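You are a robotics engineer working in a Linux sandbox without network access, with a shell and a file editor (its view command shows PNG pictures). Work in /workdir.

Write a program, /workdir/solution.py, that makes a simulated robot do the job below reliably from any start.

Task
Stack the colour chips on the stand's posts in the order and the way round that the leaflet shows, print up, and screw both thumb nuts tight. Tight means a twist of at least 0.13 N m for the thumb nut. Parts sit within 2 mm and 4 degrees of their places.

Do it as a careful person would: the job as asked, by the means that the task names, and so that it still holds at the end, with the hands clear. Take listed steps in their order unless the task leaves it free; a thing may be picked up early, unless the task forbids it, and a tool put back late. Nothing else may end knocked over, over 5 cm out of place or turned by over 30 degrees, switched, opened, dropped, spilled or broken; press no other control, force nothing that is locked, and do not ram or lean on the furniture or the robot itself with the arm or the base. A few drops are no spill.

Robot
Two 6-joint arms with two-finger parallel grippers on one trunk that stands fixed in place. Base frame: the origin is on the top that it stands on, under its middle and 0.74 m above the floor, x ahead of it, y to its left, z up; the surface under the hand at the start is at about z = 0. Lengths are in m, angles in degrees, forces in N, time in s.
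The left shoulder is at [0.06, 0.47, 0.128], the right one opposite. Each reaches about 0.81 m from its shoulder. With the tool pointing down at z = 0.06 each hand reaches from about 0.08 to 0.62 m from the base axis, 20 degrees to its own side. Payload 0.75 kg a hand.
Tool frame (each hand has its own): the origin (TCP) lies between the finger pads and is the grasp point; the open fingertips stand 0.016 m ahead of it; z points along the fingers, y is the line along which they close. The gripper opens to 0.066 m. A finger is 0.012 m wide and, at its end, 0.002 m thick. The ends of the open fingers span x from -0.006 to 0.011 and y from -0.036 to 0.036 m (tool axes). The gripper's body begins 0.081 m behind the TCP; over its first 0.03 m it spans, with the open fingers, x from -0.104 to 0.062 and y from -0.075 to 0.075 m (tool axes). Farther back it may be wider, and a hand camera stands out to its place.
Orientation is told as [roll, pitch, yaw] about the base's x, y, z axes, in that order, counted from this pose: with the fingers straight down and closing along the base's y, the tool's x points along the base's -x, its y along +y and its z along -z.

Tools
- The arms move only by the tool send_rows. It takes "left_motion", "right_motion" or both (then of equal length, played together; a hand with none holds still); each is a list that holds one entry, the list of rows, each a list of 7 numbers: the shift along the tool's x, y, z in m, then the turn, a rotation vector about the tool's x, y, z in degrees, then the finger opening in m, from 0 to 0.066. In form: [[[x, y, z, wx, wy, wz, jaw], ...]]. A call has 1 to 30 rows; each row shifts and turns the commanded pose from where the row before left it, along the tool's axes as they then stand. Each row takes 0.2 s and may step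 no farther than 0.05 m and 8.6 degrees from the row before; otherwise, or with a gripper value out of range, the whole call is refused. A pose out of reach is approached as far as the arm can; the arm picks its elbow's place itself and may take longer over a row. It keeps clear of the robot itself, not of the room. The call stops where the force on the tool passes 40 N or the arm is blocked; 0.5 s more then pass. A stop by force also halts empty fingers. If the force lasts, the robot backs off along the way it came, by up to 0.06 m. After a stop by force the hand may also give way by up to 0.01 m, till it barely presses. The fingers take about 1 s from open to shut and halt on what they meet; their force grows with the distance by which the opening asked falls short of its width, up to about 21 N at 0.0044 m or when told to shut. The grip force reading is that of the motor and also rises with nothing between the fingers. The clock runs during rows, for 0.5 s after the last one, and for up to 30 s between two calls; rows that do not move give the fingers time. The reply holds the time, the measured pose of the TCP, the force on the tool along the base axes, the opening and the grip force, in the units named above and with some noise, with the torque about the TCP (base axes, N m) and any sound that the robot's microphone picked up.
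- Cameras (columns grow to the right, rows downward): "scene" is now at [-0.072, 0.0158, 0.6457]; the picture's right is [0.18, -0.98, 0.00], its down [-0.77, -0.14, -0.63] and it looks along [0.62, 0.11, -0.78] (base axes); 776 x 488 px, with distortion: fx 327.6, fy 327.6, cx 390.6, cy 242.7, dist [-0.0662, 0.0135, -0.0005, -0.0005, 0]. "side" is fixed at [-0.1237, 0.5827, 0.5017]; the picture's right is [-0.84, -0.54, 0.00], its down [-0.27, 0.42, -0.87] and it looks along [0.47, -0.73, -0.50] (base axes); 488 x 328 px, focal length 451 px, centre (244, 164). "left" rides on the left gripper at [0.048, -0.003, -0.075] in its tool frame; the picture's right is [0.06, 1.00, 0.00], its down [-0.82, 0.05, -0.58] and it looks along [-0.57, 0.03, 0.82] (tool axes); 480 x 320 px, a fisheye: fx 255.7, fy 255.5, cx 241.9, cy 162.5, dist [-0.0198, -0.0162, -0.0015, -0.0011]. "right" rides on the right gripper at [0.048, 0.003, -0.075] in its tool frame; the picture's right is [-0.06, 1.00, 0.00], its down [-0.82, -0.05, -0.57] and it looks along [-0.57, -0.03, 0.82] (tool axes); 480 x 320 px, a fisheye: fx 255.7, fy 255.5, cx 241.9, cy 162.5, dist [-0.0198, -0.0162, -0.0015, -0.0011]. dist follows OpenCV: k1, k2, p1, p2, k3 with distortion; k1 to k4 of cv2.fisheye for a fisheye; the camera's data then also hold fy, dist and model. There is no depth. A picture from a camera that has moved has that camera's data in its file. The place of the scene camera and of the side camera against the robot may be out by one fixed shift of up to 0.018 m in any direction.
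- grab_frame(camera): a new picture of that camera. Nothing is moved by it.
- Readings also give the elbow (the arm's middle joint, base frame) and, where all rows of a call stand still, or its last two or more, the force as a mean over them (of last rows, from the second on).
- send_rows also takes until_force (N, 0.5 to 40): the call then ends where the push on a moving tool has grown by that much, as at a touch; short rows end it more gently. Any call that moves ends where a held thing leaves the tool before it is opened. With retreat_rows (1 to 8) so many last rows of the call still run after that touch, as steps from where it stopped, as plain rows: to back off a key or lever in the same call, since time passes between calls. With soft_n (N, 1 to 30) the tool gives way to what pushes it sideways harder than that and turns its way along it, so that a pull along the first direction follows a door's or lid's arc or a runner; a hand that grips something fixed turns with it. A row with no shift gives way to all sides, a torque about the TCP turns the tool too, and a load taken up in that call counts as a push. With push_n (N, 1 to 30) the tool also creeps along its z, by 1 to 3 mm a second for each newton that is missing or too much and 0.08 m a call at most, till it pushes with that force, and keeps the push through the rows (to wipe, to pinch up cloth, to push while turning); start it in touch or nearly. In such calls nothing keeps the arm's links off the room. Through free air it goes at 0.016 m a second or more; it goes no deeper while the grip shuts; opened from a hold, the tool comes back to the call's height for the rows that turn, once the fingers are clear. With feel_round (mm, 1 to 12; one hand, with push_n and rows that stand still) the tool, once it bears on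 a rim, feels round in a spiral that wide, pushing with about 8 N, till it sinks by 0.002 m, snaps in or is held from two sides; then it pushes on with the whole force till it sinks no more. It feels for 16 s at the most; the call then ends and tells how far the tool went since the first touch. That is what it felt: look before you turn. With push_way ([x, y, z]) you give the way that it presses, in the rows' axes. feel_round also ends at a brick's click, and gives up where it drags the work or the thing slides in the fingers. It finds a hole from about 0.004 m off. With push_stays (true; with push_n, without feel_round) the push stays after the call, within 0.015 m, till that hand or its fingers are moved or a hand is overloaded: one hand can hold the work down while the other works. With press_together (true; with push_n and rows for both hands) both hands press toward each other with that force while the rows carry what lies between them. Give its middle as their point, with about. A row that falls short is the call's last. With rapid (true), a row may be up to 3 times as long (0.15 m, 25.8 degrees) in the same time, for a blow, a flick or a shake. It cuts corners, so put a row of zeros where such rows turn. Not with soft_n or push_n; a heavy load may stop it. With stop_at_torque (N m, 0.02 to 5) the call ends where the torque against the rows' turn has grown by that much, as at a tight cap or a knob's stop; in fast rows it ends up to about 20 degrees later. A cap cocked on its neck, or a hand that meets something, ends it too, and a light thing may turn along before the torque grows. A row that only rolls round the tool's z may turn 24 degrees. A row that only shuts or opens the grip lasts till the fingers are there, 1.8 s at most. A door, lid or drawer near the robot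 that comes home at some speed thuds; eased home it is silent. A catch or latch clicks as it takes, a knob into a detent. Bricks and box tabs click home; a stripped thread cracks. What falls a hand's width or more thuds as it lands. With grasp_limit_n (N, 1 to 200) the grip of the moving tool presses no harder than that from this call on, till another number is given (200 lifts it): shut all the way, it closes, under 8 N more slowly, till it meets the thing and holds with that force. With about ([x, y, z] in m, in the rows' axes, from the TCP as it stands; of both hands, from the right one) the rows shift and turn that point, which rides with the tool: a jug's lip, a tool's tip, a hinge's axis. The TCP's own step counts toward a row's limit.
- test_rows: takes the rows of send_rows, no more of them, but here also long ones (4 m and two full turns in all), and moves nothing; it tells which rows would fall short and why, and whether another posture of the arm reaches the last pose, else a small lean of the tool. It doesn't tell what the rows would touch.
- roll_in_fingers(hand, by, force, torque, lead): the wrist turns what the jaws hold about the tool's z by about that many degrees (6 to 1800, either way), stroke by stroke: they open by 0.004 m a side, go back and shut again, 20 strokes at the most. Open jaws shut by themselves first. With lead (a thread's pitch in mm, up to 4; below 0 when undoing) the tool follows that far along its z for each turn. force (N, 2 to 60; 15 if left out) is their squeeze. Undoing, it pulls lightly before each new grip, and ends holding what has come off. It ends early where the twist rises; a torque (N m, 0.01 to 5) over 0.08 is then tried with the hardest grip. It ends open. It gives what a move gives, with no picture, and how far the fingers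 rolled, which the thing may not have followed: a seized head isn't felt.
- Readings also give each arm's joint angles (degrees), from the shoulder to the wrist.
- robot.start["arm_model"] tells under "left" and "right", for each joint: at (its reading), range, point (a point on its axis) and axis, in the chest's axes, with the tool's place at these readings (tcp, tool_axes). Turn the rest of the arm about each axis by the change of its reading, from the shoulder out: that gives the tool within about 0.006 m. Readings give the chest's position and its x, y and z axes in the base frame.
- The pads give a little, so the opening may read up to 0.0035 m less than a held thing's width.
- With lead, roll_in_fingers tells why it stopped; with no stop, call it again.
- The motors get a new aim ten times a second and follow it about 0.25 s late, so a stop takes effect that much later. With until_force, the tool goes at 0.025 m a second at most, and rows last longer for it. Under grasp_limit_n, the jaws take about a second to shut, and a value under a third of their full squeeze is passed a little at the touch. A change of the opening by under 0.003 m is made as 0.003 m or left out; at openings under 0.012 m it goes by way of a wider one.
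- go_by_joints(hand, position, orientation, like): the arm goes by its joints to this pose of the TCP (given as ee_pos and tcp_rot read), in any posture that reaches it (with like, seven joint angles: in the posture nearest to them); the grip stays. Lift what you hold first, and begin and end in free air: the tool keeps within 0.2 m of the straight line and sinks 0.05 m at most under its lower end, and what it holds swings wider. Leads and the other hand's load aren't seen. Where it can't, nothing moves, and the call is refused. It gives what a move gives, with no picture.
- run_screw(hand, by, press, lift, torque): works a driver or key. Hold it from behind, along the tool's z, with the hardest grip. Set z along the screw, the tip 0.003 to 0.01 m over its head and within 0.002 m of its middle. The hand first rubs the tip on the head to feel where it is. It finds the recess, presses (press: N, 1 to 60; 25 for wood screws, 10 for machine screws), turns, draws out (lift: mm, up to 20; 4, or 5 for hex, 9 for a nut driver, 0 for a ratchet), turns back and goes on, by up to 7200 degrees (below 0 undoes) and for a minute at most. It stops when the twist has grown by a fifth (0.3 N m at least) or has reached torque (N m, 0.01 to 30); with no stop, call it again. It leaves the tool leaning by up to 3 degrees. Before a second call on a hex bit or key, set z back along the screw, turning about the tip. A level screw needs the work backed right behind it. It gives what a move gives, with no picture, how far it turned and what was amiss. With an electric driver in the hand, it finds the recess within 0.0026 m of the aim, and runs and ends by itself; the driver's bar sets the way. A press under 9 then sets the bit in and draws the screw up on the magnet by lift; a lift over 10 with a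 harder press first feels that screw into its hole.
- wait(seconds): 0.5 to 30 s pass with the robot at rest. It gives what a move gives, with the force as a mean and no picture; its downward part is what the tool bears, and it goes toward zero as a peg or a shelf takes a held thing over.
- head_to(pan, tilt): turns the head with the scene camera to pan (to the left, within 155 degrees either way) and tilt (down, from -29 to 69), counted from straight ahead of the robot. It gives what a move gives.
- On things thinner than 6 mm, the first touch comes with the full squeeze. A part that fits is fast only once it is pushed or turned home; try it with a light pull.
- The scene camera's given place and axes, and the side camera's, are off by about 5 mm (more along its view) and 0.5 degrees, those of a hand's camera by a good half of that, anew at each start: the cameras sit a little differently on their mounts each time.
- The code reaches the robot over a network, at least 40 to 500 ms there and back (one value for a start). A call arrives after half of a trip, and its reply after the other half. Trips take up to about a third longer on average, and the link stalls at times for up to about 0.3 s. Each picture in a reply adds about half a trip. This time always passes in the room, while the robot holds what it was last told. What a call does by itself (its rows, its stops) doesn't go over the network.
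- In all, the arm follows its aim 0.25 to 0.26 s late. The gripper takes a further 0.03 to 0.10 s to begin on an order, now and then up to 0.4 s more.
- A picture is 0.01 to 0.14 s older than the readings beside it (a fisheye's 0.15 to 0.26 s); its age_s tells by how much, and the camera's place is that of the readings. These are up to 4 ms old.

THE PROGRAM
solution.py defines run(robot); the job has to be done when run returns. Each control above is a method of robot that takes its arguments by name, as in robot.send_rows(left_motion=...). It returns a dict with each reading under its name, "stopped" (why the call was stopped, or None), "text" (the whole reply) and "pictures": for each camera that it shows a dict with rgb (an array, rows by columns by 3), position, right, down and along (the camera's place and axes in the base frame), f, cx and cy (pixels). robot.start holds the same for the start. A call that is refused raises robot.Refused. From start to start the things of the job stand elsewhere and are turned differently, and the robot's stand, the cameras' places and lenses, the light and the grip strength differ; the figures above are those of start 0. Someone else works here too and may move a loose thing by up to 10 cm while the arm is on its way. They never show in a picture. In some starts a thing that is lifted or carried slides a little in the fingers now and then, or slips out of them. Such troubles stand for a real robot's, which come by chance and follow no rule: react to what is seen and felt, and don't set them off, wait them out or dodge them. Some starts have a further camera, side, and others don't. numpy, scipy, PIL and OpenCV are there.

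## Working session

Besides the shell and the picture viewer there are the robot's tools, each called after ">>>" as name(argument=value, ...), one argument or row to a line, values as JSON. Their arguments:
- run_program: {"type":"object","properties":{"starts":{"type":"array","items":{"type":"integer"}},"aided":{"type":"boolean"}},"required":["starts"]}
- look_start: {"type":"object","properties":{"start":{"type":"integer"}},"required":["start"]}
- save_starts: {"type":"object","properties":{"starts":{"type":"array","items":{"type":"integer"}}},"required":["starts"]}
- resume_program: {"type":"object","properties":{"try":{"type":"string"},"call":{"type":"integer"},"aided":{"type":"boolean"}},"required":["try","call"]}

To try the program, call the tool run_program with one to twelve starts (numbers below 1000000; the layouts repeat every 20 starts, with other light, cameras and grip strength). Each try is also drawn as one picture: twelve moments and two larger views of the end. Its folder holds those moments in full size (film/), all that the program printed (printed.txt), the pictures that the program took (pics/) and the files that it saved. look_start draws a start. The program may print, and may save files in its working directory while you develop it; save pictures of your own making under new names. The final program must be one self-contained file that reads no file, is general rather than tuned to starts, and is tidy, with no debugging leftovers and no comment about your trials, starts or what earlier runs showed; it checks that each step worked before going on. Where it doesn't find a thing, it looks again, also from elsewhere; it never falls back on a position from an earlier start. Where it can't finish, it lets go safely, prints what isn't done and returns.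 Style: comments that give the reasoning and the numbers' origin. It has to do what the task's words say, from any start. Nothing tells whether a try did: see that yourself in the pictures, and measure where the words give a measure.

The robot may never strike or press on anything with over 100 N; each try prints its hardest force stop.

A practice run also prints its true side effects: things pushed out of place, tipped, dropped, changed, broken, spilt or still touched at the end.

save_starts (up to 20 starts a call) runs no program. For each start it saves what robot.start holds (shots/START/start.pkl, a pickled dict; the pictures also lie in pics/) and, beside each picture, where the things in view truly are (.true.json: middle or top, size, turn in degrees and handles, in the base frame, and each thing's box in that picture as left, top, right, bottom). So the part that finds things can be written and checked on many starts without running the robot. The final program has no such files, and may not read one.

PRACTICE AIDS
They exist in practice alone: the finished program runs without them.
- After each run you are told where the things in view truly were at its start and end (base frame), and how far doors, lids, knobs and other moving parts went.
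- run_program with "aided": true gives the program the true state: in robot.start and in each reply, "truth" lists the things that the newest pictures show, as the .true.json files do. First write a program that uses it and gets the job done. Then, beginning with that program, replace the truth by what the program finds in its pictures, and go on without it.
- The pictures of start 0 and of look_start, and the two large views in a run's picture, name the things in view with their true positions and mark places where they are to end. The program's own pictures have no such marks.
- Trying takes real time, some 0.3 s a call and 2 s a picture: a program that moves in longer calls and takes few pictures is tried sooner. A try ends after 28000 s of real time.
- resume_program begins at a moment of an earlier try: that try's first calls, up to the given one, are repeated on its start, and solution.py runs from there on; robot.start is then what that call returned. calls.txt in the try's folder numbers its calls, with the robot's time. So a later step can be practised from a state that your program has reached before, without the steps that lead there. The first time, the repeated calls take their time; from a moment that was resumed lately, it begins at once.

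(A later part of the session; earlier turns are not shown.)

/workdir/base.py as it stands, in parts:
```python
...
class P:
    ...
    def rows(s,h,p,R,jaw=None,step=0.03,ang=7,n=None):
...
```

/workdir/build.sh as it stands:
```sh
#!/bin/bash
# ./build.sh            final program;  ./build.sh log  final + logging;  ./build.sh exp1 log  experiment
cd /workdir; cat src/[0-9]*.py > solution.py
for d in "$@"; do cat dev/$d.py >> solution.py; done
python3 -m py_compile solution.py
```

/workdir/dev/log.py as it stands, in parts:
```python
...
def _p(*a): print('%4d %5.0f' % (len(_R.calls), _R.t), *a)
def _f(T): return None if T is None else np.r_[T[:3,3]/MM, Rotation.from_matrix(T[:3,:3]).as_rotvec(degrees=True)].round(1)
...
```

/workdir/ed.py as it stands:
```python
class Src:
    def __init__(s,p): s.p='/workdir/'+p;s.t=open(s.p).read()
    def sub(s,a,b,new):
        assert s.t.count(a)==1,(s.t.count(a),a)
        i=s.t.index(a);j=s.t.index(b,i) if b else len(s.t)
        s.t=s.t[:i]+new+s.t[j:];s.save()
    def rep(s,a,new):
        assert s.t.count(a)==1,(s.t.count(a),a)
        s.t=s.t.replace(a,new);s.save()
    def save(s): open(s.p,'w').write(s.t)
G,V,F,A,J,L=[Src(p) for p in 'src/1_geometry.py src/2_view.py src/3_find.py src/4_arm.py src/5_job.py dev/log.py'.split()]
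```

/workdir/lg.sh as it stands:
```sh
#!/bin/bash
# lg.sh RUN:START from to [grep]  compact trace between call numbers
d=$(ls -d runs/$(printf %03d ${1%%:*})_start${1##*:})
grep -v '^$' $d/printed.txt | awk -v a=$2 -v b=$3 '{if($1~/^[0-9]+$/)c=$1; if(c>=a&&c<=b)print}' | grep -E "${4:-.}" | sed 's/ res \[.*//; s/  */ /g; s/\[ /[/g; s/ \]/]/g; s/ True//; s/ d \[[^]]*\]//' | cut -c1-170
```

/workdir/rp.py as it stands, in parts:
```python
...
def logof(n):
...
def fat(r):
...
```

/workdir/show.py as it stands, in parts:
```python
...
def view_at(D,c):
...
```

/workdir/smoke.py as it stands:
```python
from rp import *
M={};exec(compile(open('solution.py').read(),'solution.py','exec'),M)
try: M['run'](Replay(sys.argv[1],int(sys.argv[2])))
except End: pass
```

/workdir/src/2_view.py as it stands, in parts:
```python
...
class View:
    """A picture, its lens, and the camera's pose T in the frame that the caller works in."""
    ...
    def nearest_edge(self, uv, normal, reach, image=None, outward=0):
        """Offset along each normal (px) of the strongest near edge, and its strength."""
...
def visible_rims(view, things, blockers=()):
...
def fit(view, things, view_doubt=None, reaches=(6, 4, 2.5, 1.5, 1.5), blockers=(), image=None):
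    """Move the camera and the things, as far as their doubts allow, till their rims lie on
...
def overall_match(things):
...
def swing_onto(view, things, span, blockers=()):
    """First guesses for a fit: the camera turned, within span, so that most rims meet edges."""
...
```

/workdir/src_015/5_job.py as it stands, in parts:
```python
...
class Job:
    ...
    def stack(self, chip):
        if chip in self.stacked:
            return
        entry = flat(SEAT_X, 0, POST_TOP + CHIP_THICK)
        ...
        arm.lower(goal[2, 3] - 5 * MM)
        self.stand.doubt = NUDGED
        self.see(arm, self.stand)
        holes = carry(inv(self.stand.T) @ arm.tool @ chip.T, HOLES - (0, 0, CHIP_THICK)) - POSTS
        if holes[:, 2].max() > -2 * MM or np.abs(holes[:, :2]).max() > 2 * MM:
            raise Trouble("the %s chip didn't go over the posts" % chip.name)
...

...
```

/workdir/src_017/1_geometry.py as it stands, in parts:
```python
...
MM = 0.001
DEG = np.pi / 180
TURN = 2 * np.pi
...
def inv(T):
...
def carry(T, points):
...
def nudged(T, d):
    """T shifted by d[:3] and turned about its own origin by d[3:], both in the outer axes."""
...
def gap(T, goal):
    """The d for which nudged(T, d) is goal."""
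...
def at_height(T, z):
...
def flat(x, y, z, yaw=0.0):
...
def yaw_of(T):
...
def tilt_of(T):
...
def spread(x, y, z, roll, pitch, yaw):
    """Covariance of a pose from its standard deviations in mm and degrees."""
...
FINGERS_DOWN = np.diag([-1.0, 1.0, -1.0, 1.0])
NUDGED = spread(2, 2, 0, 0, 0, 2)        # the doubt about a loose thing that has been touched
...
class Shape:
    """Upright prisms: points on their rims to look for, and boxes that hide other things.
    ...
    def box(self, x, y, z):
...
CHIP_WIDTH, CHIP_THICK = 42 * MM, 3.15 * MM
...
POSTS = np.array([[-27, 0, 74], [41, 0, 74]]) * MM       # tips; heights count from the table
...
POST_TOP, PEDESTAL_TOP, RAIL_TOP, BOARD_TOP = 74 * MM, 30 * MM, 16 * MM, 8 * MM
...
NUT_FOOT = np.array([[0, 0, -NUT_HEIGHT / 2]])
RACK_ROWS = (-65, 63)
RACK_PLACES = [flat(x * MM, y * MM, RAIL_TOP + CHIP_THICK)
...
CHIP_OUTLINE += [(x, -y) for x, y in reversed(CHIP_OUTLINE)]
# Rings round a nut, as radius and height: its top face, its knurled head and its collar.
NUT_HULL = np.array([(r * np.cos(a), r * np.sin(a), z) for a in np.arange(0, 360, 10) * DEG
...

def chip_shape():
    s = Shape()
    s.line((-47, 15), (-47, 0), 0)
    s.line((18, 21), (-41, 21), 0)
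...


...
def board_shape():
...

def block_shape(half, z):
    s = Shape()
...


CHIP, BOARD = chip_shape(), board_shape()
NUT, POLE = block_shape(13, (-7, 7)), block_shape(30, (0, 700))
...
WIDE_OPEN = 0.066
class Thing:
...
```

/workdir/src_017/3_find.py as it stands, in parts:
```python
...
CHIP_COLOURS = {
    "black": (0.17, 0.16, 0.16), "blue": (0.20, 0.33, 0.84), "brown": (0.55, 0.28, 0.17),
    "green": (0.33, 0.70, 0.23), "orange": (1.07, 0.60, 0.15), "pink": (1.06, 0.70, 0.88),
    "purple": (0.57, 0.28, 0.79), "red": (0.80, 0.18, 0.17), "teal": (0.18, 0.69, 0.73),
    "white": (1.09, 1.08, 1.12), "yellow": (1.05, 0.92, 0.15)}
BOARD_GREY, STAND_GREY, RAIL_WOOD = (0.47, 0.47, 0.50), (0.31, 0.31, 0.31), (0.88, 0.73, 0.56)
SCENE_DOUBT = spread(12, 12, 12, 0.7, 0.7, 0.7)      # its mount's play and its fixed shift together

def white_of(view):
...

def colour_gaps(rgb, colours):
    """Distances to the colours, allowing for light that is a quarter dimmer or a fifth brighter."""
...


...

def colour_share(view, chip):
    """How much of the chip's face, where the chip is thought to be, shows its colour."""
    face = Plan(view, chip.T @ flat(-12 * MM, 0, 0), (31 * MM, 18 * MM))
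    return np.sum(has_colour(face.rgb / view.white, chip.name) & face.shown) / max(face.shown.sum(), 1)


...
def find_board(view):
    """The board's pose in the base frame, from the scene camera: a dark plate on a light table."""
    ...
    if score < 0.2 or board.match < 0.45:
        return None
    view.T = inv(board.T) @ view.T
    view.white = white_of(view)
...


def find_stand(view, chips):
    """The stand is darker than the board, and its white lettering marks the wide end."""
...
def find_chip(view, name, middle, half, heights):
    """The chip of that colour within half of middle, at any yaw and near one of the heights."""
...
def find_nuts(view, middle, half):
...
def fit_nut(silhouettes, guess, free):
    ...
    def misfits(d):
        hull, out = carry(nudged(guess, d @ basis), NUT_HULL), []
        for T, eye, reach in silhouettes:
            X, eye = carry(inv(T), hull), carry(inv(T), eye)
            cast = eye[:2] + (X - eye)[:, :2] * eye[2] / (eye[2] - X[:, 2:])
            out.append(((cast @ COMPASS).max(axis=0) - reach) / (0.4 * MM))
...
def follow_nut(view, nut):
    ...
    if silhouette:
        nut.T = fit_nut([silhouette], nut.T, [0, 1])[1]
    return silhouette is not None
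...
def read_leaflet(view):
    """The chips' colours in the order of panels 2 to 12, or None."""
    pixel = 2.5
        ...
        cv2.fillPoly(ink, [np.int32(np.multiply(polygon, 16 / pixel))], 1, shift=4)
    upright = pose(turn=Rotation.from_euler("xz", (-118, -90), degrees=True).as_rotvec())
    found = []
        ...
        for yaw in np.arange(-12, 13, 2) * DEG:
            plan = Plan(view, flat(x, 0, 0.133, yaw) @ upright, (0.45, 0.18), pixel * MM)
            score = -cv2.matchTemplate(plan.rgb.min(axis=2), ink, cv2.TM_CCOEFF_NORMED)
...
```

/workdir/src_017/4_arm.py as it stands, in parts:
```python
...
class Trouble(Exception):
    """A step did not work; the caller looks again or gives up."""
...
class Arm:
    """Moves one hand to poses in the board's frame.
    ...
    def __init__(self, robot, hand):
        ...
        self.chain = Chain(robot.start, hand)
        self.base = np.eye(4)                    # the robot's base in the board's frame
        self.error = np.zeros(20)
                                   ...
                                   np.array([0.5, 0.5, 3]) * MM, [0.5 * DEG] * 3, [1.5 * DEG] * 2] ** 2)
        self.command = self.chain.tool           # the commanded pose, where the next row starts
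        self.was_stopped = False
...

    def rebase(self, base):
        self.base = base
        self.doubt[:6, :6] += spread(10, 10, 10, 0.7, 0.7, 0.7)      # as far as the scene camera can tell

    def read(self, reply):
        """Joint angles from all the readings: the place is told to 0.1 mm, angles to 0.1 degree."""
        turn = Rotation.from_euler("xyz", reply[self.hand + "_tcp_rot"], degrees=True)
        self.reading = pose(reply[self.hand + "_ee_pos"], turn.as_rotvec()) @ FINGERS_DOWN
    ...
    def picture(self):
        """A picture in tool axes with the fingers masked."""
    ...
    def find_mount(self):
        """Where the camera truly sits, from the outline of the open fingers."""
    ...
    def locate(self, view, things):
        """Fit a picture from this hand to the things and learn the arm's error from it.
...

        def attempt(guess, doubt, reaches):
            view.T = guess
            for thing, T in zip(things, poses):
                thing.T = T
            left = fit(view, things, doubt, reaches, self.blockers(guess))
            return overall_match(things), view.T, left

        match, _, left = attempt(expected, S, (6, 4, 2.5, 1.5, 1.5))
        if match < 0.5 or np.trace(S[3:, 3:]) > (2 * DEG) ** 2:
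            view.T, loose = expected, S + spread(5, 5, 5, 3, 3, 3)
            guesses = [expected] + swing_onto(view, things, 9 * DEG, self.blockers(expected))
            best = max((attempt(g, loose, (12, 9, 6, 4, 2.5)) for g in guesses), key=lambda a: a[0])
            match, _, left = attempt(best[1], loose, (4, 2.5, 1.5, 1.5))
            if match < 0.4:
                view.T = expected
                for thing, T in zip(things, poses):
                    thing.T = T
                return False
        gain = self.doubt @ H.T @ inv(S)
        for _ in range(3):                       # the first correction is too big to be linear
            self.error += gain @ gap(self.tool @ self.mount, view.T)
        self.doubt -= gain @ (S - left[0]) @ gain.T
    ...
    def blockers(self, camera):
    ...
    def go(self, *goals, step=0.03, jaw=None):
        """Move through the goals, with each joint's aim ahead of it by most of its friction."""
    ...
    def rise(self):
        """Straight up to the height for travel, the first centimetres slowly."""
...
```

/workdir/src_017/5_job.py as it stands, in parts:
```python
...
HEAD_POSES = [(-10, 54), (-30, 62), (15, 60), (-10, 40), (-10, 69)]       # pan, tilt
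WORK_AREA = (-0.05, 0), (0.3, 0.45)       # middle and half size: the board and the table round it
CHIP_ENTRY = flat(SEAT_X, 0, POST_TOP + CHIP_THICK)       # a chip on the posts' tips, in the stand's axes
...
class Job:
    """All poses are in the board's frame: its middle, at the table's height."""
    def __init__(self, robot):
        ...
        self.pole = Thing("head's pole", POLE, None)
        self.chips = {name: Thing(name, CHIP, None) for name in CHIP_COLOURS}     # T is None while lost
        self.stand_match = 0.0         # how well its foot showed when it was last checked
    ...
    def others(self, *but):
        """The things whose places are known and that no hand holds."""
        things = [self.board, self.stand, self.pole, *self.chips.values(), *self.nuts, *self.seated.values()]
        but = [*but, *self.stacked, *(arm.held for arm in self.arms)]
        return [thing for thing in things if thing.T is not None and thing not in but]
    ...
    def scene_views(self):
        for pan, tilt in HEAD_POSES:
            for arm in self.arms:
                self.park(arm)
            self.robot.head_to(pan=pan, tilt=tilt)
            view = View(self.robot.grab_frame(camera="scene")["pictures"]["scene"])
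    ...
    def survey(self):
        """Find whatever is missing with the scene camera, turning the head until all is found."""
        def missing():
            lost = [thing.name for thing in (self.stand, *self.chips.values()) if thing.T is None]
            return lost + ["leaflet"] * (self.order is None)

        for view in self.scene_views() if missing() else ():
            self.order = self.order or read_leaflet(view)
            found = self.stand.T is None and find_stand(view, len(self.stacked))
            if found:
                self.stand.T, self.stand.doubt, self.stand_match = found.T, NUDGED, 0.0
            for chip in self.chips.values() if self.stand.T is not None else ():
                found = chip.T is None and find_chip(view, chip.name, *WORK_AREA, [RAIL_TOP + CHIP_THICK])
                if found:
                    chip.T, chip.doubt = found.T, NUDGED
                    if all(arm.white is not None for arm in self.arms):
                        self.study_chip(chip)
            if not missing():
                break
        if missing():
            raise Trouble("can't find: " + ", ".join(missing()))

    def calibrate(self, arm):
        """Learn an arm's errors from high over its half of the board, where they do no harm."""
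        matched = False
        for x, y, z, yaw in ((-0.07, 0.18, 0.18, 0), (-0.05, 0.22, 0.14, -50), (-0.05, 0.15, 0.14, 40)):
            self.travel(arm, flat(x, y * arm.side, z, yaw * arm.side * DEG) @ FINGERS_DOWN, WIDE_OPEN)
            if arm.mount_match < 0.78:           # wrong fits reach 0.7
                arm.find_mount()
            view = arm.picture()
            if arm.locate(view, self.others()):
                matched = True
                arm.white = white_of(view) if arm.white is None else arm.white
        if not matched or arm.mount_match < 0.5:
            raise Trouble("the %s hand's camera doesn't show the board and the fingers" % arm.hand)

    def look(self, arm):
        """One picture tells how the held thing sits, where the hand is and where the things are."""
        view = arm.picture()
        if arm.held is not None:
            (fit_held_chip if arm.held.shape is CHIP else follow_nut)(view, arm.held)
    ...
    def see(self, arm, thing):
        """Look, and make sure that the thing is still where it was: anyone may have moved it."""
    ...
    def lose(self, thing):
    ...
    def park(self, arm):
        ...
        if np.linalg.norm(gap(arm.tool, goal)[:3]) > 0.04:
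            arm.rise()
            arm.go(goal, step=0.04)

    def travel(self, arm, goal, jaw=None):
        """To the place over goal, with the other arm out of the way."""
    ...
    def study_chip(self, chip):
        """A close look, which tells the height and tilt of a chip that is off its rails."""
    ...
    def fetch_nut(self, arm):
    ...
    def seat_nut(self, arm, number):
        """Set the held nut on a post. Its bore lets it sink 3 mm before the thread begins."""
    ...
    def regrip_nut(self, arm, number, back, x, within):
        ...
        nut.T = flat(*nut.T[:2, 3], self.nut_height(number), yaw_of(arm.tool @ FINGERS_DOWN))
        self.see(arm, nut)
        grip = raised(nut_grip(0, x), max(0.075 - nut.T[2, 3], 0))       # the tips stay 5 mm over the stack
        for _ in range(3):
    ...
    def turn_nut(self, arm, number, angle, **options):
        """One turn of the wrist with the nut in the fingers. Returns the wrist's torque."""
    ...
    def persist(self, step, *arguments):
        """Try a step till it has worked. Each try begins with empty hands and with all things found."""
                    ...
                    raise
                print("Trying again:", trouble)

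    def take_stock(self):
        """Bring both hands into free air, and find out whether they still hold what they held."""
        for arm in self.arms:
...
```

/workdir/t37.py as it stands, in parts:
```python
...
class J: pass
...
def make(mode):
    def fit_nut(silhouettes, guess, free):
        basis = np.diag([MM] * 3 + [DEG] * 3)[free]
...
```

```bash
cd /workdir
./lg.sh 17:775 20 34; echo; ./lg.sh 17:732 38 52; echo;  ./lg.sh 17:600 274 290; echo; ./lg.sh 17:622 283 305; echo; ./lg.sh 17:732 405 430 | grep -v roll
```

```text
 23 54 look r 0.52 tool [55.6 188.7 115.2 -28.6 0.9 177.3] stand [-13. 0.3 0.] 0.76
Trying again: the black is no longer where it was
 23 54 SCENE_VIEWS
 27 64 STUDY_CHIP black
 29 70 look r 0.89 tool [26.8 189.2 116.9 -0.5 -21. 0.2] stand [-13. 0.2 -0.] 1.00
 29 70 STACK black
 29 70 PASS_ON black [-9. 0.2 77.2 -0. -0. -0.]
 29 70 TAKE right black [-7.7 0. 7.2 -177.3 0. -31.3]
 31 78 look r 0.93 tool [55.7 188.6 113.7 34.5 -0.2 -176.5]
 33 83 look r 0.86 tool [59.9 189.4 45.6 -33.1 -1.6 176.6]
 33 83 miss 3.0

 38 93 TAKE right black [2.4 0. 9. 0. 180. 0.]
 40 95 look r 0.83 tool [65.1 -184.1 114. 0.2 0.4 0.2] stand [-13.1 0.3 0.1] 1.00
 42 100 look r 0.76 tool [69. -181.4 50.4 1.3 -2.6 0.1] stand [-13.1 0.3 0.1] 1.00
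Trying again: the black is no longer where it was
 43 103 SCENE_VIEWS
 46 107 STUDY_CHIP black
 48 111 look r 0.88 tool [70.2 -183.4 114. 0.1 -0.2 -0.1] stand [-13.1 0.4 0.1] 1.00
 48 111 STACK black
 48 111 TAKE right black [2.4 0. 9.2 0. 180. 0.]
 50 113 look r 0.90 tool [74. -184.8 115. 3.7 -0.3 0.8] stand [-13.1 0.4 0.1] 0.97
 52 119 look r 0.92 tool [77.2 -183.6 48.7 4.7 -4. 1.1] stand [-13.1 0.4 0.1] 1.00
 52 119 miss 0.1

 274 675 TAKE right pink [-1. 0. 9.1 0. 168. 0.]
 277 683 look r 0.92 tool [-63.4 114.9 117.4 -0.2 -12.5 -0.3] stand [-13. 0.1 -0.1] 1.00
 279 690 look r 0.95 tool [-63.8 115.8 46.9 1.5 -12.7 -0.6] stand [-13. 0.1 -0.1] 1.00
Trying again: the pink is no longer where it was
 280 693 SCENE_VIEWS
 283 698 STUDY_CHIP pink
 285 703 look l 0.87 tool [-65.6 114.3 115.3 0. -0.2 -0.] stand [-13. 0.1 -0.1] 1.00
 285 703 STACK pink
 285 703 TAKE right pink [-5.7 0. 8.2 -179. 0. -18.8]
 289 716 look r 0.98 tool [-69.7 113. 118.1 18.8 -1.6 -178.9] stand [-13. 0.1 -0.1] 1.00

 283 612 grip 0.058 0.0581 tool [-5.1 0.8 79.6 -1. 3.1 -0.2]
 285 613 look r 0.99 tool [-5.6 0.4 113.7 -1.1 3.2 -0.2] stand [-12.9 0.8 -0.] 1.00
 285 613 STACK white
 285 613 TAKE right white [-5.7 0. 8.2 -179. 0. -18.8]
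 287 620 look r 0.97 tool [57.7 112. 114. -18.4 0.6 179.] stand [-12.9 0.8 -0.] 0.90
 289 625 look r 0.98 tool [59.9 115.1 45.4 -20.2 -2.2 178.8] stand [-12.9 0.8 -0.] 0.60
 289 625 miss 1.1
 290 628 lower -2.5 F [-8.5, -13.0, 1.2]
 290 628 miss 0.3
 291 630 grip 0 0.041 tool [57.6 112.6 25.3 18.3 -0.4 -179.]
 292 632 CHECK_STAND right [-14.3 0.8 83.3 179.1 -0. 18.3]
 294 635 look r 1.00 tool [-13.1 -69.1 116.5 15.5 4.3 -149.3] held [-3.5 -0.2 -7.4 -18.4 0.9 178.9] 0.84
Trying again: the stand is no longer where it was
 295 637 grip 0 0.041 tool [-13.7 -68.3 116.4 15.6 4.7 -149.3]
 295 637 SCENE_VIEWS
 299 649 SET_DOWN right [-65. -112. 19.2 0. 0. 0.]
 302 658 look r 1.00 tool [-68.7 -112.7 116.7 19.3 -0.7 -178.8] stand [-12.3 0.4 0.] 1.00 held [-3.4 -0.2 -7.6 -18.4 1.3 178.9] 0.89
 304 665 look r 1.00 tool [-66.4 -109.9 42.7 -21.2 -2.5 178.3] stand [-12.3 0.4 0.] 1.00 held [-3.5 -0.2 -7.4 -18.5 1.3 178.9] 0.97
 304 665 miss 2.2
 305 668 lower 0.7 F [-1.8, -1.6, 3.4]
 305 668 LET_GO right

 405 871 look r 0.96 tool [-90.8 -58.4 116.3 -0. -0.6 50.6] stand [-13.2 0.9 -0.3] 0.52
 407 876 look r 0.95 tool [-92.2 89.4 113.4 -0.5 0. -50.] stand [-13.2 0.9 -0.3] 0.41
 409 879 look r 0.94 tool [-176.9 16.5 116.1 -0.1 -0.5 0.2] stand [-13.2 1. -0.5] 0.89
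 409 879 nut [-171.4 14.7 7. 0. 0. 0.] [(0.4, 7.0, 0), (3.1, 9.7, 35), (3.4, 9.7, 35), (3.5, 9.7, 35)]
 409 879 TAKE right nut [2.4 0. 11.5 0. 180. 0.]
 411 881 look r 0.95 tool [-168.3 15.5 113.8 0.2 0. -0.] stand [-13.2 1. -0.6] 0.88
 413 887 look r 0.89 tool [-166.1 21.5 41.4 3.6 -1.7 -0.] stand [-13.2 1.1 -0.6] 0.94
 413 887 miss 1.1
 414 890 lower -0.9 F [0.0, -1.3, 3.0]
 414 890 miss 1.7
 415 892 grip 0 0.0244 tool [-167.4 15.1 17.5 -0. -0.7 0.1]
 416 892 look r 1.00 tool [-167.6 15.2 17.5 -0. -0.7 0.1] stand [-13.2 1.1 -0.6] 1.00 held [-3.9 -0.4 -10.5 0. 0.7 0.] 0.00
 417 895 SEAT_NUT right 1
 417 895 CHECK_STAND right [31.5 1. 91.5 1. 179.3 -0.]
 419 898 look r 0.93 tool [-14.4 -68. 113. -0.3 -0.1 -30.9] stand [-13.2 1.9 -0.8] 0.68 held [-3.9 -0.3 -10.5 0. 0.7 0.] 0.00
Trying again: the stand is no longer where it was
 420 899 grip 0 0.0244 tool [-14.3 -67.6 113. -0.3 -0. -31.]
 420 899 SCENE_VIEWS
 423 903 SET_DOWN right [-72. -150. 16. 0. 0. 0.]
 425 906 look r 0.97 tool [-69.1 -149.5 113.2 0.2 -0.5 0.1] stand [-20.8 1.6 -0.9] 1.00 held [-3.7 -0.4 -10.5 0. 0.7 0.] 0.00
 427 912 look r 1.00 tool [-64.3 -145.9 42.9 2.3 -3. 0.] held [-2.4 -0.4 -10.5 0. 0.7 0.] 0.00
 427 912 miss 1.1
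 428 916 lower -0.5 F [-0.5, -0.7, 2.7]
 428 916 LET_GO right
 429 918 grip 0.04 0.0405 tool [-68.9 -148.8 25.8 0.5 -0.3 -0.]
 430 920 FASTEN 1
 430 920 FIND_NUT right
 430 920 SCENE_VIEWS
```

```bash
cd /workdir; python3 show.py 17:775 1.3 23 17:732 40 42 17:600 279 17:622 294 17:732 419; ./lg.sh 17:732 335 402 'look|lower|SEAT|TIGHT|tight' | cut -c1-130; ./lg.sh 17:732 28 38
```

```text
 337 734 look r 0.97 tool [-41. -1.2 86.8 2.1 3. 159.3] stand [-13.1 0.9 0.] 1.00
 337 734 lower -2.5 F [1.2, 0.9, 0.2]
 341 746 look r 0.97 tool [-40.3 0.3 87. 2.2 2.3 159.6] stand [-13.1 0.7 0.2] 1.00
 341 746 lower -1.5 F [0.7, 0.4, -0.9]
 345 755 look r 0.97 tool [-40. 0.3 87.3 2.2 2.3 159.5] stand [-13.1 0.7 0.2] 1.00
 345 755 lower -0.5 F [-2.0, -2.8, -2.1]
 349 765 look r 0.97 tool [-39.8 0.6 87.1 2.3 2. 159.7] stand [-13.1 0.7 0.3] 1.00
 349 765 lower 0.1 F [0.4, -0.2, -0.7]
 353 775 look r 0.97 tool [-40.5 1.3 86.5 2.5 1.7 159.9] stand [-13.1 0.6 0.3] 1.00
 353 775 lower 0.0 F [2.0, 2.7, 0.1]
 357 786 look r 0.98 tool [-42. 1.4 85.6 2.6 2.1 159.5] stand [-13.1 0.6 0.5] 1.00
 357 786 lower -0.9 F [1.1, 3.1, -0.1]
 361 796 look r 0.95 tool [-44.3 2.1 85.3 2.9 2.1 160.] stand [-13.1 0.8 0.3] 0.99
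 361 796 lower -1.2 F [-1.0, -2.3, -1.6]
 365 807 look r 0.90 tool [-46. 2.6 84.2 3.1 2. 160.1] stand [-13.1 0.9 0.2] 0.68
 367 813 look r 0.94 tool [-48.2 2.7 99.5 -0.8 -2.2 160.3] stand [-13.1 1. 0.] 0.81
 368 816 lower -1.6 F [0.0, 0.6, 3.2]
 369 819 TIGHTEN right 0 2.792526803190927
 372 822 look r 0.89 tool [-48.8 1.1 83.8 0.2 0. 51.5] stand [-13.2 0.9 -0.2] 0.66
 374 827 look r 0.90 tool [-46.4 4.2 98.5 1. -1.5 51.3] stand [-13.2 0.9 -0.3] 0.71
 375 830 lower -1.3 F [-1.6, -1.9, 1.4]
 394 853 tight turned -1
 401 865 look r False 0.00 tool [224.3 -167.4 115.2 0.3 0.2 -0.8]
 28 67 grip 0 0.0409 tool [45.1 186.5 28.7 -0.2 -20. -0.2]
 29 69 SET_DOWN right [63. -186. 19.2 0. 0. 0.]
 31 73 look r 0.94 tool [44.1 -184.8 115.9 0.8 -20.3 0.1] stand [-13.1 0.3 0.1] 1.00 held [12.9 -0.1 -15.1 0.9 19.2 0.5] 0.76
 33 79 look r 0.99 tool [48.3 -182.7 45.8 0.6 -21.5 -1.] held [7.2 -0. -14.8 -2. 22.7 0.2] 0.55
 33 79 miss 6.8
 35 85 look r 0.99 tool [53.1 -183.3 45.6 3.3 -24.6 -0.3] stand [-13.1 0.3 0.1] 1.00 held [8.2 -0.1 -15.3 -1.5 23.4 0.2] 0.51
 35 85 miss 1.7
 36 89 lower 0.8 F [-0.4, 0.3, 4.1]
 36 89 LET_GO right
 37 90 grip 0.058 0.0579 tool [50.8 -183.5 30.8 2.7 -22.8 -0.1]
 38 93 TAKE right black [2.4 0. 9. 0. 180. 0.]
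```

View /workdir/v/s.png

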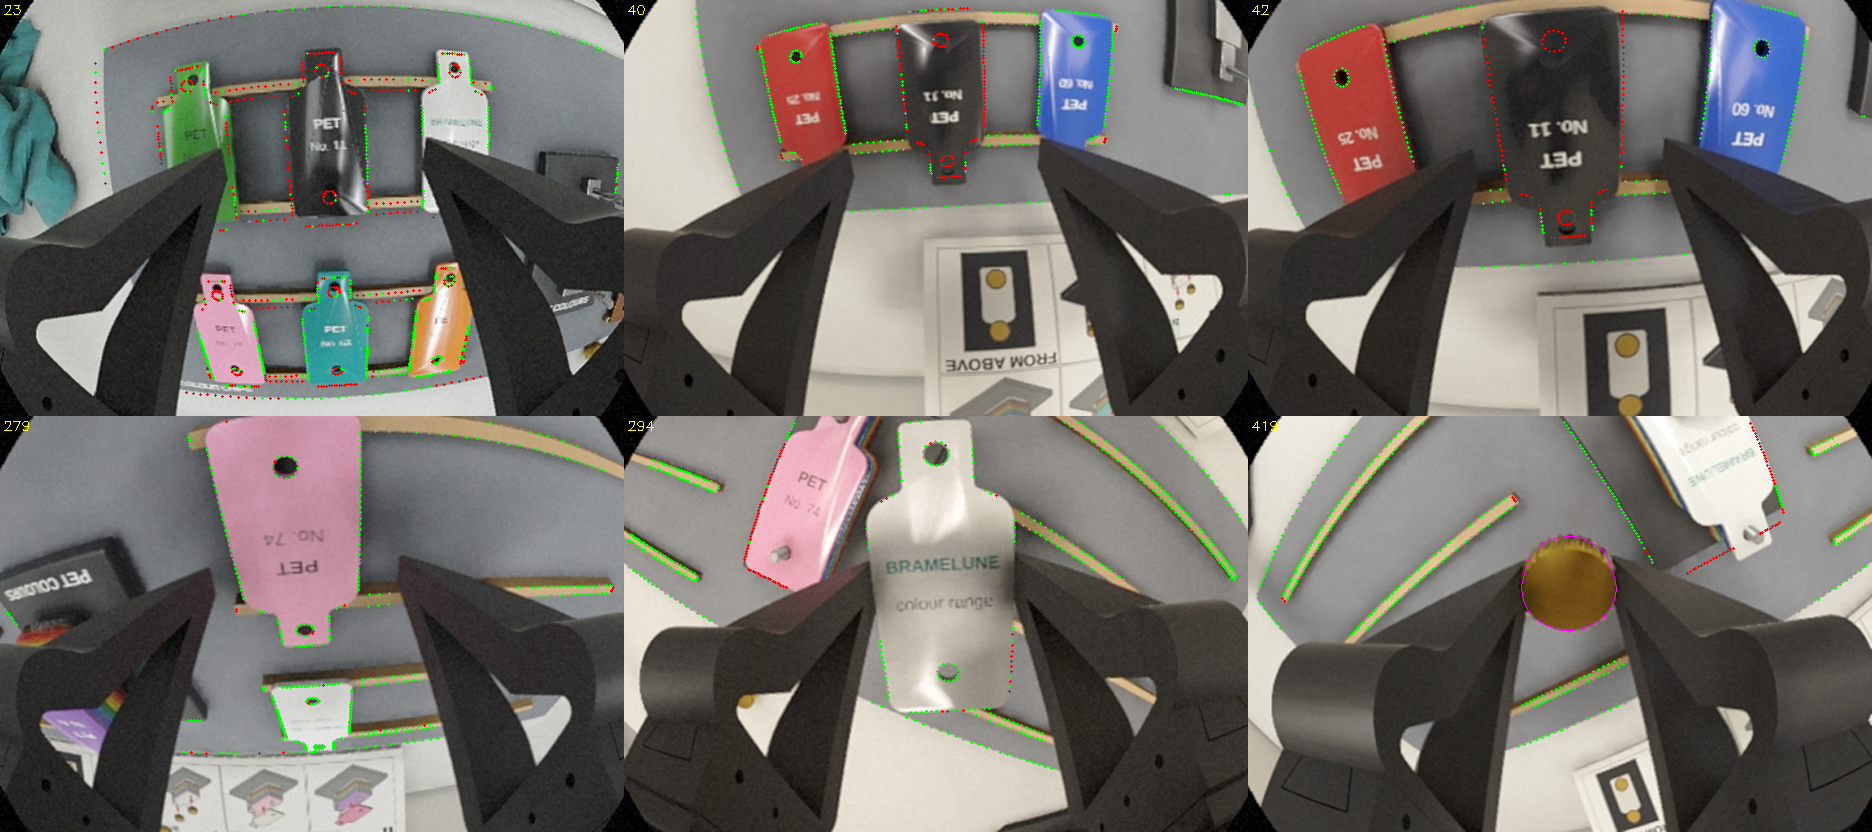

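```bash
cd /workdir; ls runs/017_start732/film; python3 -c "
import cv2
a=cv2.imread('runs/014_start15/film.png');print(a.shape)
a=cv2.imread('runs/017_start732/film.png');h=a.shape[0];cv2.imwrite('v/s.png',a[int(h*.55):])"
```

```text
00_0s.png
01_37s.png
02_90s.png
03_126s.png
04_191s.png
05_275s.png
06_426s.png
07_590s.png
08_724s.png
09_851s.png
10_974s.png
11_1108s.png
(1000, 1280, 3)
```

View /workdir/runs/017_start732/film.png

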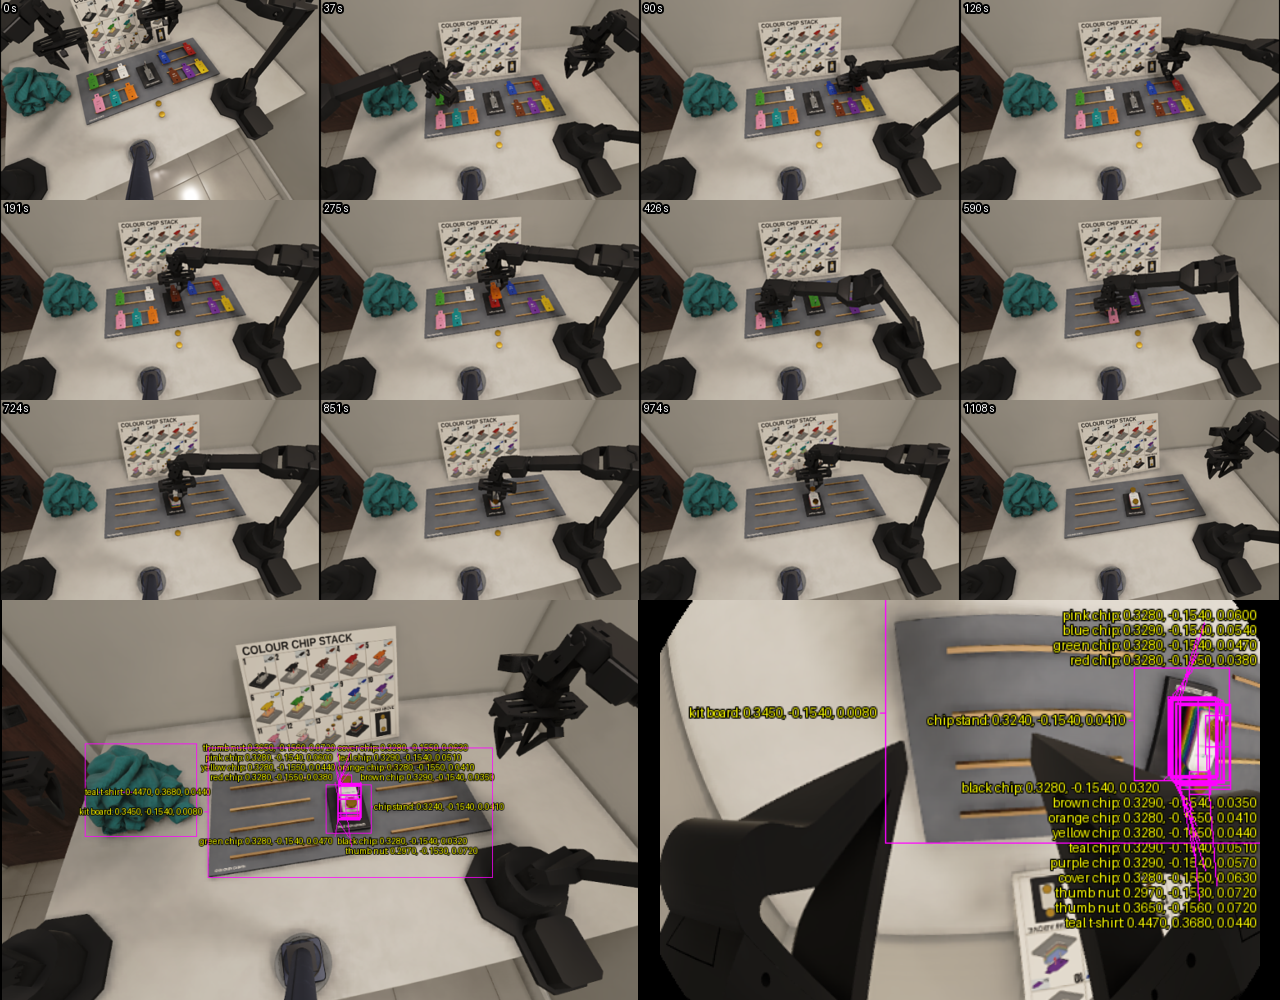

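```bash
cd /workdir; cat > e.py <<'E'
from ed import *
# nut hull
G.sub("# Rings round a nut","\n\ndef chip_shape",'''

def nut_hull(knurls):
    """Rings round a nut, as radius and height: its top face, its knurled head and its collar."""
    return np.array([(r * np.cos(a), r * np.sin(a), z) for a in np.arange(0, 360, 10) * DEG
                     for r, z in ((12.4, 7), (12.7, 6), (knurls, -2), (7, -7))]) * MM


# Seen from afar and aslant, the lower knurls mirror the table and hardly show as brass.
NUT_HULL, NUT_FROM_AFAR = nut_hull(12.7), nut_hull(12.0)
''')
F.rep("def fit_nut(silhouettes, guess, free):","def fit_nut(silhouettes, guess, free, hull=NUT_FROM_AFAR):")
F.rep('''        hull, out = carry(nudged(guess, d @ basis), NUT_HULL), []
        for T, eye, reach in silhouettes:
            X, eye = carry(inv(T), hull), carry(inv(T), eye)
''','''        rings, out = carry(nudged(guess, d @ basis), hull), []
        for T, eye, reach in silhouettes:
            X, eye = carry(inv(T), rings), carry(inv(T), eye)
''')
F.rep("fit_nut([silhouette], nut.T, [0, 1])[1]","fit_nut([silhouette], nut.T, [0, 1], NUT_HULL)[1]")
# colours in shade
F.sub("def colour_gaps(","def colour_share",'''def colour_gaps(rgb, colours, dimmest=0.75):
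    """Distances to the colours, allowing for light that is that dim or a fifth brighter."""
    gaps = []
    for colour in np.array(list(colours)):
        light = np.clip(rgb @ colour / (colour @ colour), dimmest, 1.2)
        gaps.append(np.linalg.norm(rgb - light[..., None] * colour, axis=-1))
    return np.array(gaps)


def has_colour(rgb, name, dimmest=0.75):
    """Where the chip's colour explains the picture better than that of any other part of the kit."""
    rivals = [colour for other, colour in CHIP_COLOURS.items() if other != name]
    nearest_rival = colour_gaps(rgb, [*rivals, BOARD_GREY, STAND_GREY, RAIL_WOOD]).min(axis=0)
    return colour_gaps(rgb, [CHIP_COLOURS[name]], dimmest)[0] < nearest_rival


''')
F.rep("has_colour(face.rgb / view.white, chip.name) & face.shown)","has_colour(face.rgb / view.white, chip.name, SHADE) & face.shown)")
F.rep("SCENE_DOUBT = ","SHADE = 0.55                                         # the share of the light that is left under a hand\nSCENE_DOUBT = ")
# leaflet as an obstacle
G.rep("def block_shape(",'''def leaflet_shape():
    """An A3 sheet that leans back, as a flight of steps in front of it. Its origin is under its middle."""
    s = Shape()
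    for z in range(0, 280, 40):
        s.box(((z - LEAFLET_MIDDLE / MM) * np.tan(LEAFLET_LEAN), 80), (-210, 210), (0, z + 40))
    return s


def block_shape(''')
G.rep("CHIP, BOARD = chip_shape(), board_shape()","CHIP, BOARD, LEAFLET = chip_shape(), board_shape(), leaflet_shape()")
G.rep("RACK_ROWS = ","LEAFLET_MIDDLE, LEAFLET_LEAN = 133 * MM, 28 * DEG\nRACK_ROWS = ")
F.rep('''"""The chips' colours in the order of panels 2 to 12, or None."""''','''"""The chips' colours in the order of panels 2 to 12 and the leaflet's pose, or None for both."""''')
F.rep('''Rotation.from_euler("xz", (-118, -90), degrees=True).as_rotvec())''','''Rotation.from_euler("xz", (-TURN / 4 - LEAFLET_LEAN, -TURN / 4)).as_rotvec())''')
F.rep("flat(x, 0, 0.133, yaw)","flat(x, 0, LEAFLET_MIDDLE, yaw)")
F.rep('''        return None
    return [list(CHIP_COLOURS)[i] for i in colours]''','''        return None, None
    middle = sheet @ flat(0.201, 0.147, 0) @ inv(upright)
    return [list(CHIP_COLOURS)[i] for i in colours], at_height(middle, 0)''')
J.rep("WORK_AREA = (-0.05, 0), (0.3, 0.45)       # middle and half size: the board and the table round it","WORK_AREA = (-0.11, 0), (0.29, 0.45)      # middle and half size: the board and the table, short of the leaflet")
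J.rep('''        self.chips = {name''','''        self.leaflet = Thing("leaflet", LEAFLET, None)
        self.chips = {name''')
J.rep('''        things = [self.board, self.stand, self.pole, *self.chips.values(), *self.nuts, *self.seated.values()]
''','''        things = [self.board, self.stand, self.pole, self.leaflet, *self.chips.values(), *self.nuts,
                  *self.seated.values()]
''')
J.sub("        def missing():","    def look(self",'''        def missing():
            return [thing.name for thing in (self.leaflet, self.stand, *self.chips.values()) if thing.T is None]

        untouched = self.order is None           # then the chips still lie on their rails
        for view in self.scene_views() if missing() else ():
            if self.order is None:
                self.order, self.leaflet.T = read_leaflet(view)
            found = self.stand.T is None and find_stand(view, len(self.stacked))
            if found:
                self.stand.T, self.stand.doubt, self.stand_match = found.T, NUDGED, 0.0
            for chip in self.chips.values() if self.stand.T is not None else ():
                found = chip.T is None and find_chip(view, chip.name, *WORK_AREA, [RAIL_TOP + CHIP_THICK])
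                if found:
                    chip.T, chip.doubt = found.T, NUDGED
                    if not untouched:
                        self.study_chip(chip)
            if not missing():
                break
        if missing():
            raise Trouble("can't find: " + ", ".join(missing()))

    def calibrate(self, arm):
        """Learn an arm's errors from high over its half of the board, where they do no harm."""
        matches = 0
        for x, y, z, yaw in ((-0.07, 0.18, 0.18, 0), (-0.05, 0.22, 0.14, -50), (-0.05, 0.15, 0.14, 40)):
            tool = flat(x, y * arm.side, z, yaw * arm.side * DEG) @ FINGERS_DOWN
            arm.go(tool, jaw=WIDE_OPEN if arm.held is None else None)
            if arm.mount_match < 0.78 and arm.held is None:          # wrong fits reach 0.7
                arm.find_mount()
            view = arm.picture()
            if arm.locate(view, self.others()):
                matches += 1
                arm.white = white_of(view) if arm.white is None else arm.white
        arm.calibrated = matches >= 2 and arm.mount_match > 0.5
        if not arm.calibrated:
            self.lose(self.board)

''')
J.rep('''        arm.rise()
        arm.go(at_height(goal, max''','''        arm.rise()
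        if not arm.calibrated:
            self.calibrate(arm)
        arm.go(at_height(goal, max''')
J.rep('''        for arm in self.arms:
            self.persist(self.calibrate, arm)
''','''        self.persist(self.survey)
''')
J.rep('''                print("Trying again:", trouble)
''','''                print("Trying again:", trouble)
                if tries_left % 3 == 2:          # after three failures, distrust what the arms have learnt
                    self.pole.T = self.stand.T = None
''')
J.rep('''        self.see(arm, nut)
        grip = raised''','''        self.stand.doubt = NUDGED
        self.see(arm, nut)
        self.stand.T = flat(*gap(self.stand.T @ flat(*POSTS[number]), nut.T)[:2], 0) @ self.stand.T
        grip = raised''')
A.sub("        self.base = np.eye(4)   ","        self.command = self.chain.tool","        self.rebase(np.eye(4))\n")
A.sub("    def rebase(","    def read(",'''    def rebase(self, base):
        """Begin to learn afresh, from the robot's base in the board's frame as the scene camera tells it."""
        self.base, self.error, self.calibrated = base, np.zeros(20), False
        self.doubt = np.diag(np.r_[[10 * MM] * 3, [0.7 * DEG] * 3, np.array([1, 1, 1, 2, 2, 3]) * DEG,
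                                   np.array([0.5, 0.5, 3]) * MM, [0.5 * DEG] * 3, [1.5 * DEG] * 2] ** 2)

''')
A.sub("        def attempt(guess","        gain = self.doubt @ H.T",'''        def attempt(guess, doubt, reaches):
            view.T = guess
            for thing, T in zip(things, poses):
                thing.T = T
            left = fit(view, things, doubt, reaches, self.blockers(guess))
            return overall_match(things), view.T, left

        near = expected, S, (6, 4, 2.5, 1.5, 1.5)
        match, _, left = attempt(*near)
        if match < 0.7 or not self.calibrated:
            view.T, loose = expected, S + spread(5, 5, 5, 3, 3, 3)
            guesses = [expected] + swing_onto(view, things, 9 * DEG, self.blockers(expected))
            best = max((attempt(g, loose, (12, 9, 6, 4, 2.5)) for g in guesses), key=lambda a: a[0])
            match, _, left = attempt(best[1], loose, (4, 2.5, 1.5, 1.5))
            # A few edges fit almost anywhere, so only plain evidence may overturn what has been learnt.
            if self.calibrated and (match < 0.78 or sum(thing.seen for thing in things) < 200):
                match, _, left = attempt(*near)
        if match < 0.55:
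            attempt(expected, S, ())
            return False
''')
E
python3 e.py; cat t8.py; cat > t39.py <<'E'
from show import *
R=[]
for run in '17:600 17:664 17:775 16:469'.split():
    D=logof(run)
    for c in list(D['extra'])[::2]:
        if run=='17:600' and c>465: break
        v,th,held=view_at(D,c);X,uv,n,o,ow=visible_rims(v,th,[held] if held else [])
        if len(X)<3: R.append((0,0));continue
        d,g=v.nearest_edge(uv,n,1.5,None,ow);R.append((len(X),np.mean((abs(d)<.7)&(g>9))))
print(np.percentile(R,[1,5,10,25,50,90],axis=0).T)
E
python3 t39.py
```

```text
from sv import *
import time
W=[];t0=time.time()
for n,vs,ch,nu in views():
    v=vs['scene'];v.white=white_of(v)
    st=find_stand(v,0)
    if st is None: print(n,'no stand');continue
    e=[np.r_[st.T[:2,3]/MM+(13,0),yaw_of(st.T)/DEG,st.match]]
    for c,T in ch.items():
        k=find_chip(v,c.replace('cover','white'),(0,0),BOARD_HALF+.1,[.0192])
        if k is None: print(n,c,'missing');continue
        e.append(np.r_[(k.T-T)[:2,3]/MM,yaw_of(k.T)/DEG,k.match])
        if abs(e[-1][:3]).max()>3: print(n,c,e[-1])
    if abs(e[0][:3]).max()>3: print(n,"stand",e[0])
    N=find_nuts(v,(-.08,0),(.28,.45))
    for x,t in nu:
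        d=min([np.linalg.norm(T[:2,3]-x[:2]) for T in N],default=1)
        if d>.005: print(n,'nut',d,x)
    if len(N)!=2: print(n,[T[:2,3] for T in N])
    W.append(np.r_[e[0],np.abs(e[1:]).max(0)[:3],np.min(e[1:],0)[3],len(N)])
print(np.min(W,0),np.max(W,0),time.time()-t0)
[[  0.   176.8  258.   342.   445.   753.4 ]
 [  0.     0.81   0.87   0.91   0.95   0.98]]
```

```bash
cd /workdir; cat > e.py <<'E'
from ed import *
A.rep('''            attempt(expected, S, ())
''','''            view.T = expected
            for thing, T in zip(things, poses):
                thing.T, thing.match = T, 0.0
''')
E
python3 e.py
cat > t40.py <<'E'
from sv import *
E=[]
for d in sorted(glob.glob('runs/017_*')):
    run='%d:%s'%(int(d[5:8]),d.split('start')[1]);D=logof(run)
    c=[c for c in D['calls'] if c[0]=='grab_frame' and c[1]['camera']=='scene'][0]
    v=View(fat(c[2])['pictures']['scene']);B=find_board(v);o,T=read_leaflet(v)
    print(run,o and ''.join(x[:2] for x in o),T is not None and ((B@T)[:2,3].round(3).tolist(),round(yaw_of(B@T)/DEG),round(tilt_of(T),3)),len(find_nuts(v,*WORK_AREA)))
E
python3 t40.py; ./build.sh log; python3 smoke.py 17:775 30 | grep -v '^$' | cut -c1-150 | head -20
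```

```text
17:600 blbrreoryegrteblpupiwh ([0.581, -0.074], 0, np.float64(0.0)) 2
17:622 blbrreoryegrteblpupiwh ([0.587, -0.087], -2, np.float64(0.0)) 3
17:643 blbrreoryegrteblpupiwh ([0.593, -0.025], 0, np.float64(0.0)) 3
17:664 blbrreoryegrteblpupiwh ([0.577, -0.003], 2, np.float64(0.0)) 2
17:685 blbrreoryegrteblpupiwh ([0.592, -0.138], 0, np.float64(0.0)) 2
17:711 blbrreoryegrteblpupiwh ([0.602, -0.162], -2, np.float64(0.0)) 3
17:732 blbrreoryegrteblpupiwh ([0.599, -0.143], -2, np.float64(0.0)) 2
17:754 blbrreoryegrteblpupiwh ([0.583, -0.186], 0, np.float64(0.0)) 2
17:775 blbrreoryegrteblpupiwh ([0.602, -0.071], 0, np.float64(0.0)) 3
17:797 blbrreoryegrteblpupiwh ([0.592, -0.015], 0, np.float64(0.0)) 5
17:818 blbrreoryegrteblpupiwh ([0.598, -0.033], -2, np.float64(0.0)) 4
17:839 blbrreoryegrteblpupiwh ([0.591, -0.121], 0, np.float64(0.0)) 2
   0     0 SCENE_VIEWS
   4     6 STACK black
   4     6 PASS_ON black [-8.5 -0.1 77.1  0.   0.   0.1]
   4     6 TAKE right black [-33.2   0.    8.9   0.  160.    0. ]
   4     6 CALIBRATE right
   6    17   mount 0.875 [-3.13 -3.31  6.77]
   7    17     look r True 0.97 d [7.3 0.  0.2] tool [ -61.7 -179.2  180.3   -1.3   -1.1   -2.6] stand [-13.    0.6   0. ] 1.00
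   9    22     look r True 0.95 d [-0.2  0.7  0.5] tool [ -50.3 -217.4  138.3    1.1    0.3   49.9] stand [-13.    0.4  -0. ] 1.00
  11    26     look r True 0.96 d [ 0.4  0.1 -0.7] tool [ -50.  -149.   139.9    0.3    0.1  -40.1] stand [-13.    0.4   0. ] 1.00
DIVERGED at 13 send_rows grab_frame
```

```bash
cd /workdir; cat dev/nuts.py; cat > dev/drop.py <<'E'

# practice only: the fingers open for a moment in mid-carry
_rng = None; _drop = dict(n=None, budget={})
_send = Arm.send
def _dsend(arm, rows, **o):
    h = arm.held
    if h is not None and _drop['budget'].get(h.name, 0) > 0:
        if _drop['n'] is None: _drop['n'] = int(_rng.integers(*_RANGE))
        if len(rows) > _drop['n']:
            if _drop['n']: _send(arm, rows[:_drop['n']])
            _p('DROP', h.name, _f(arm.tool @ h.T))
            _send(arm, [(0, 0, 0, 0, 0, 0, arm.opening + 0.005)])
            _drop['n'] = None; _drop['budget'][h.name] -= 1
            arm.jaw = 0
            raise Trouble('simulated slip')
        _drop['n'] -= len(rows)
    _send(arm, rows, **o)
Arm.send = _dsend
_RANGE = (3, 24); _CHIPS = 4; _NUTS = 2
def _do(job):
    global _rng
    _rng = np.random.default_rng(int(job.robot.start['pictures']['scene']['rgb'].sum()))
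    job.persist(job.survey)
    def seat():
        arm = job.arms[0]
        job.fetch_nut(arm); job.seat_nut(arm, 0); job.turn_nut(arm, 0, 90 * DEG)
    try:
        for name in job.order[:_CHIPS]:
            _drop['budget'][name] = 1
            job.persist(job.stack, job.chips[name])
    except Trouble as t:
        print('Giving up on chips', t)
        for c in list(job.chips):
            if job.chips[c].T is None: del job.chips[c]
    _drop['budget'] = dict(nut=_NUTS)
    if _NUTS: job.persist(seat)
Job.do = _do
E
./build.sh drop log
```

```text
Job.survey_ = Job.survey
def _sv(self): self.survey_(); self.order = []
Job.survey = _sv
_find_nuts = find_nuts
def find_nuts(*a): return [T for T in _find_nuts(*a) if T[0, 3] < -0.12]
_spare = Job.spare_place
def _sp(self, arm, nut, grip, tilt=0.0):
    return resting(flat(-0.112, 0, 0) @ pose(turn=(0, -tilt, 0)), BOARD_TOP + MM)
Job.spare_place = _sp
```

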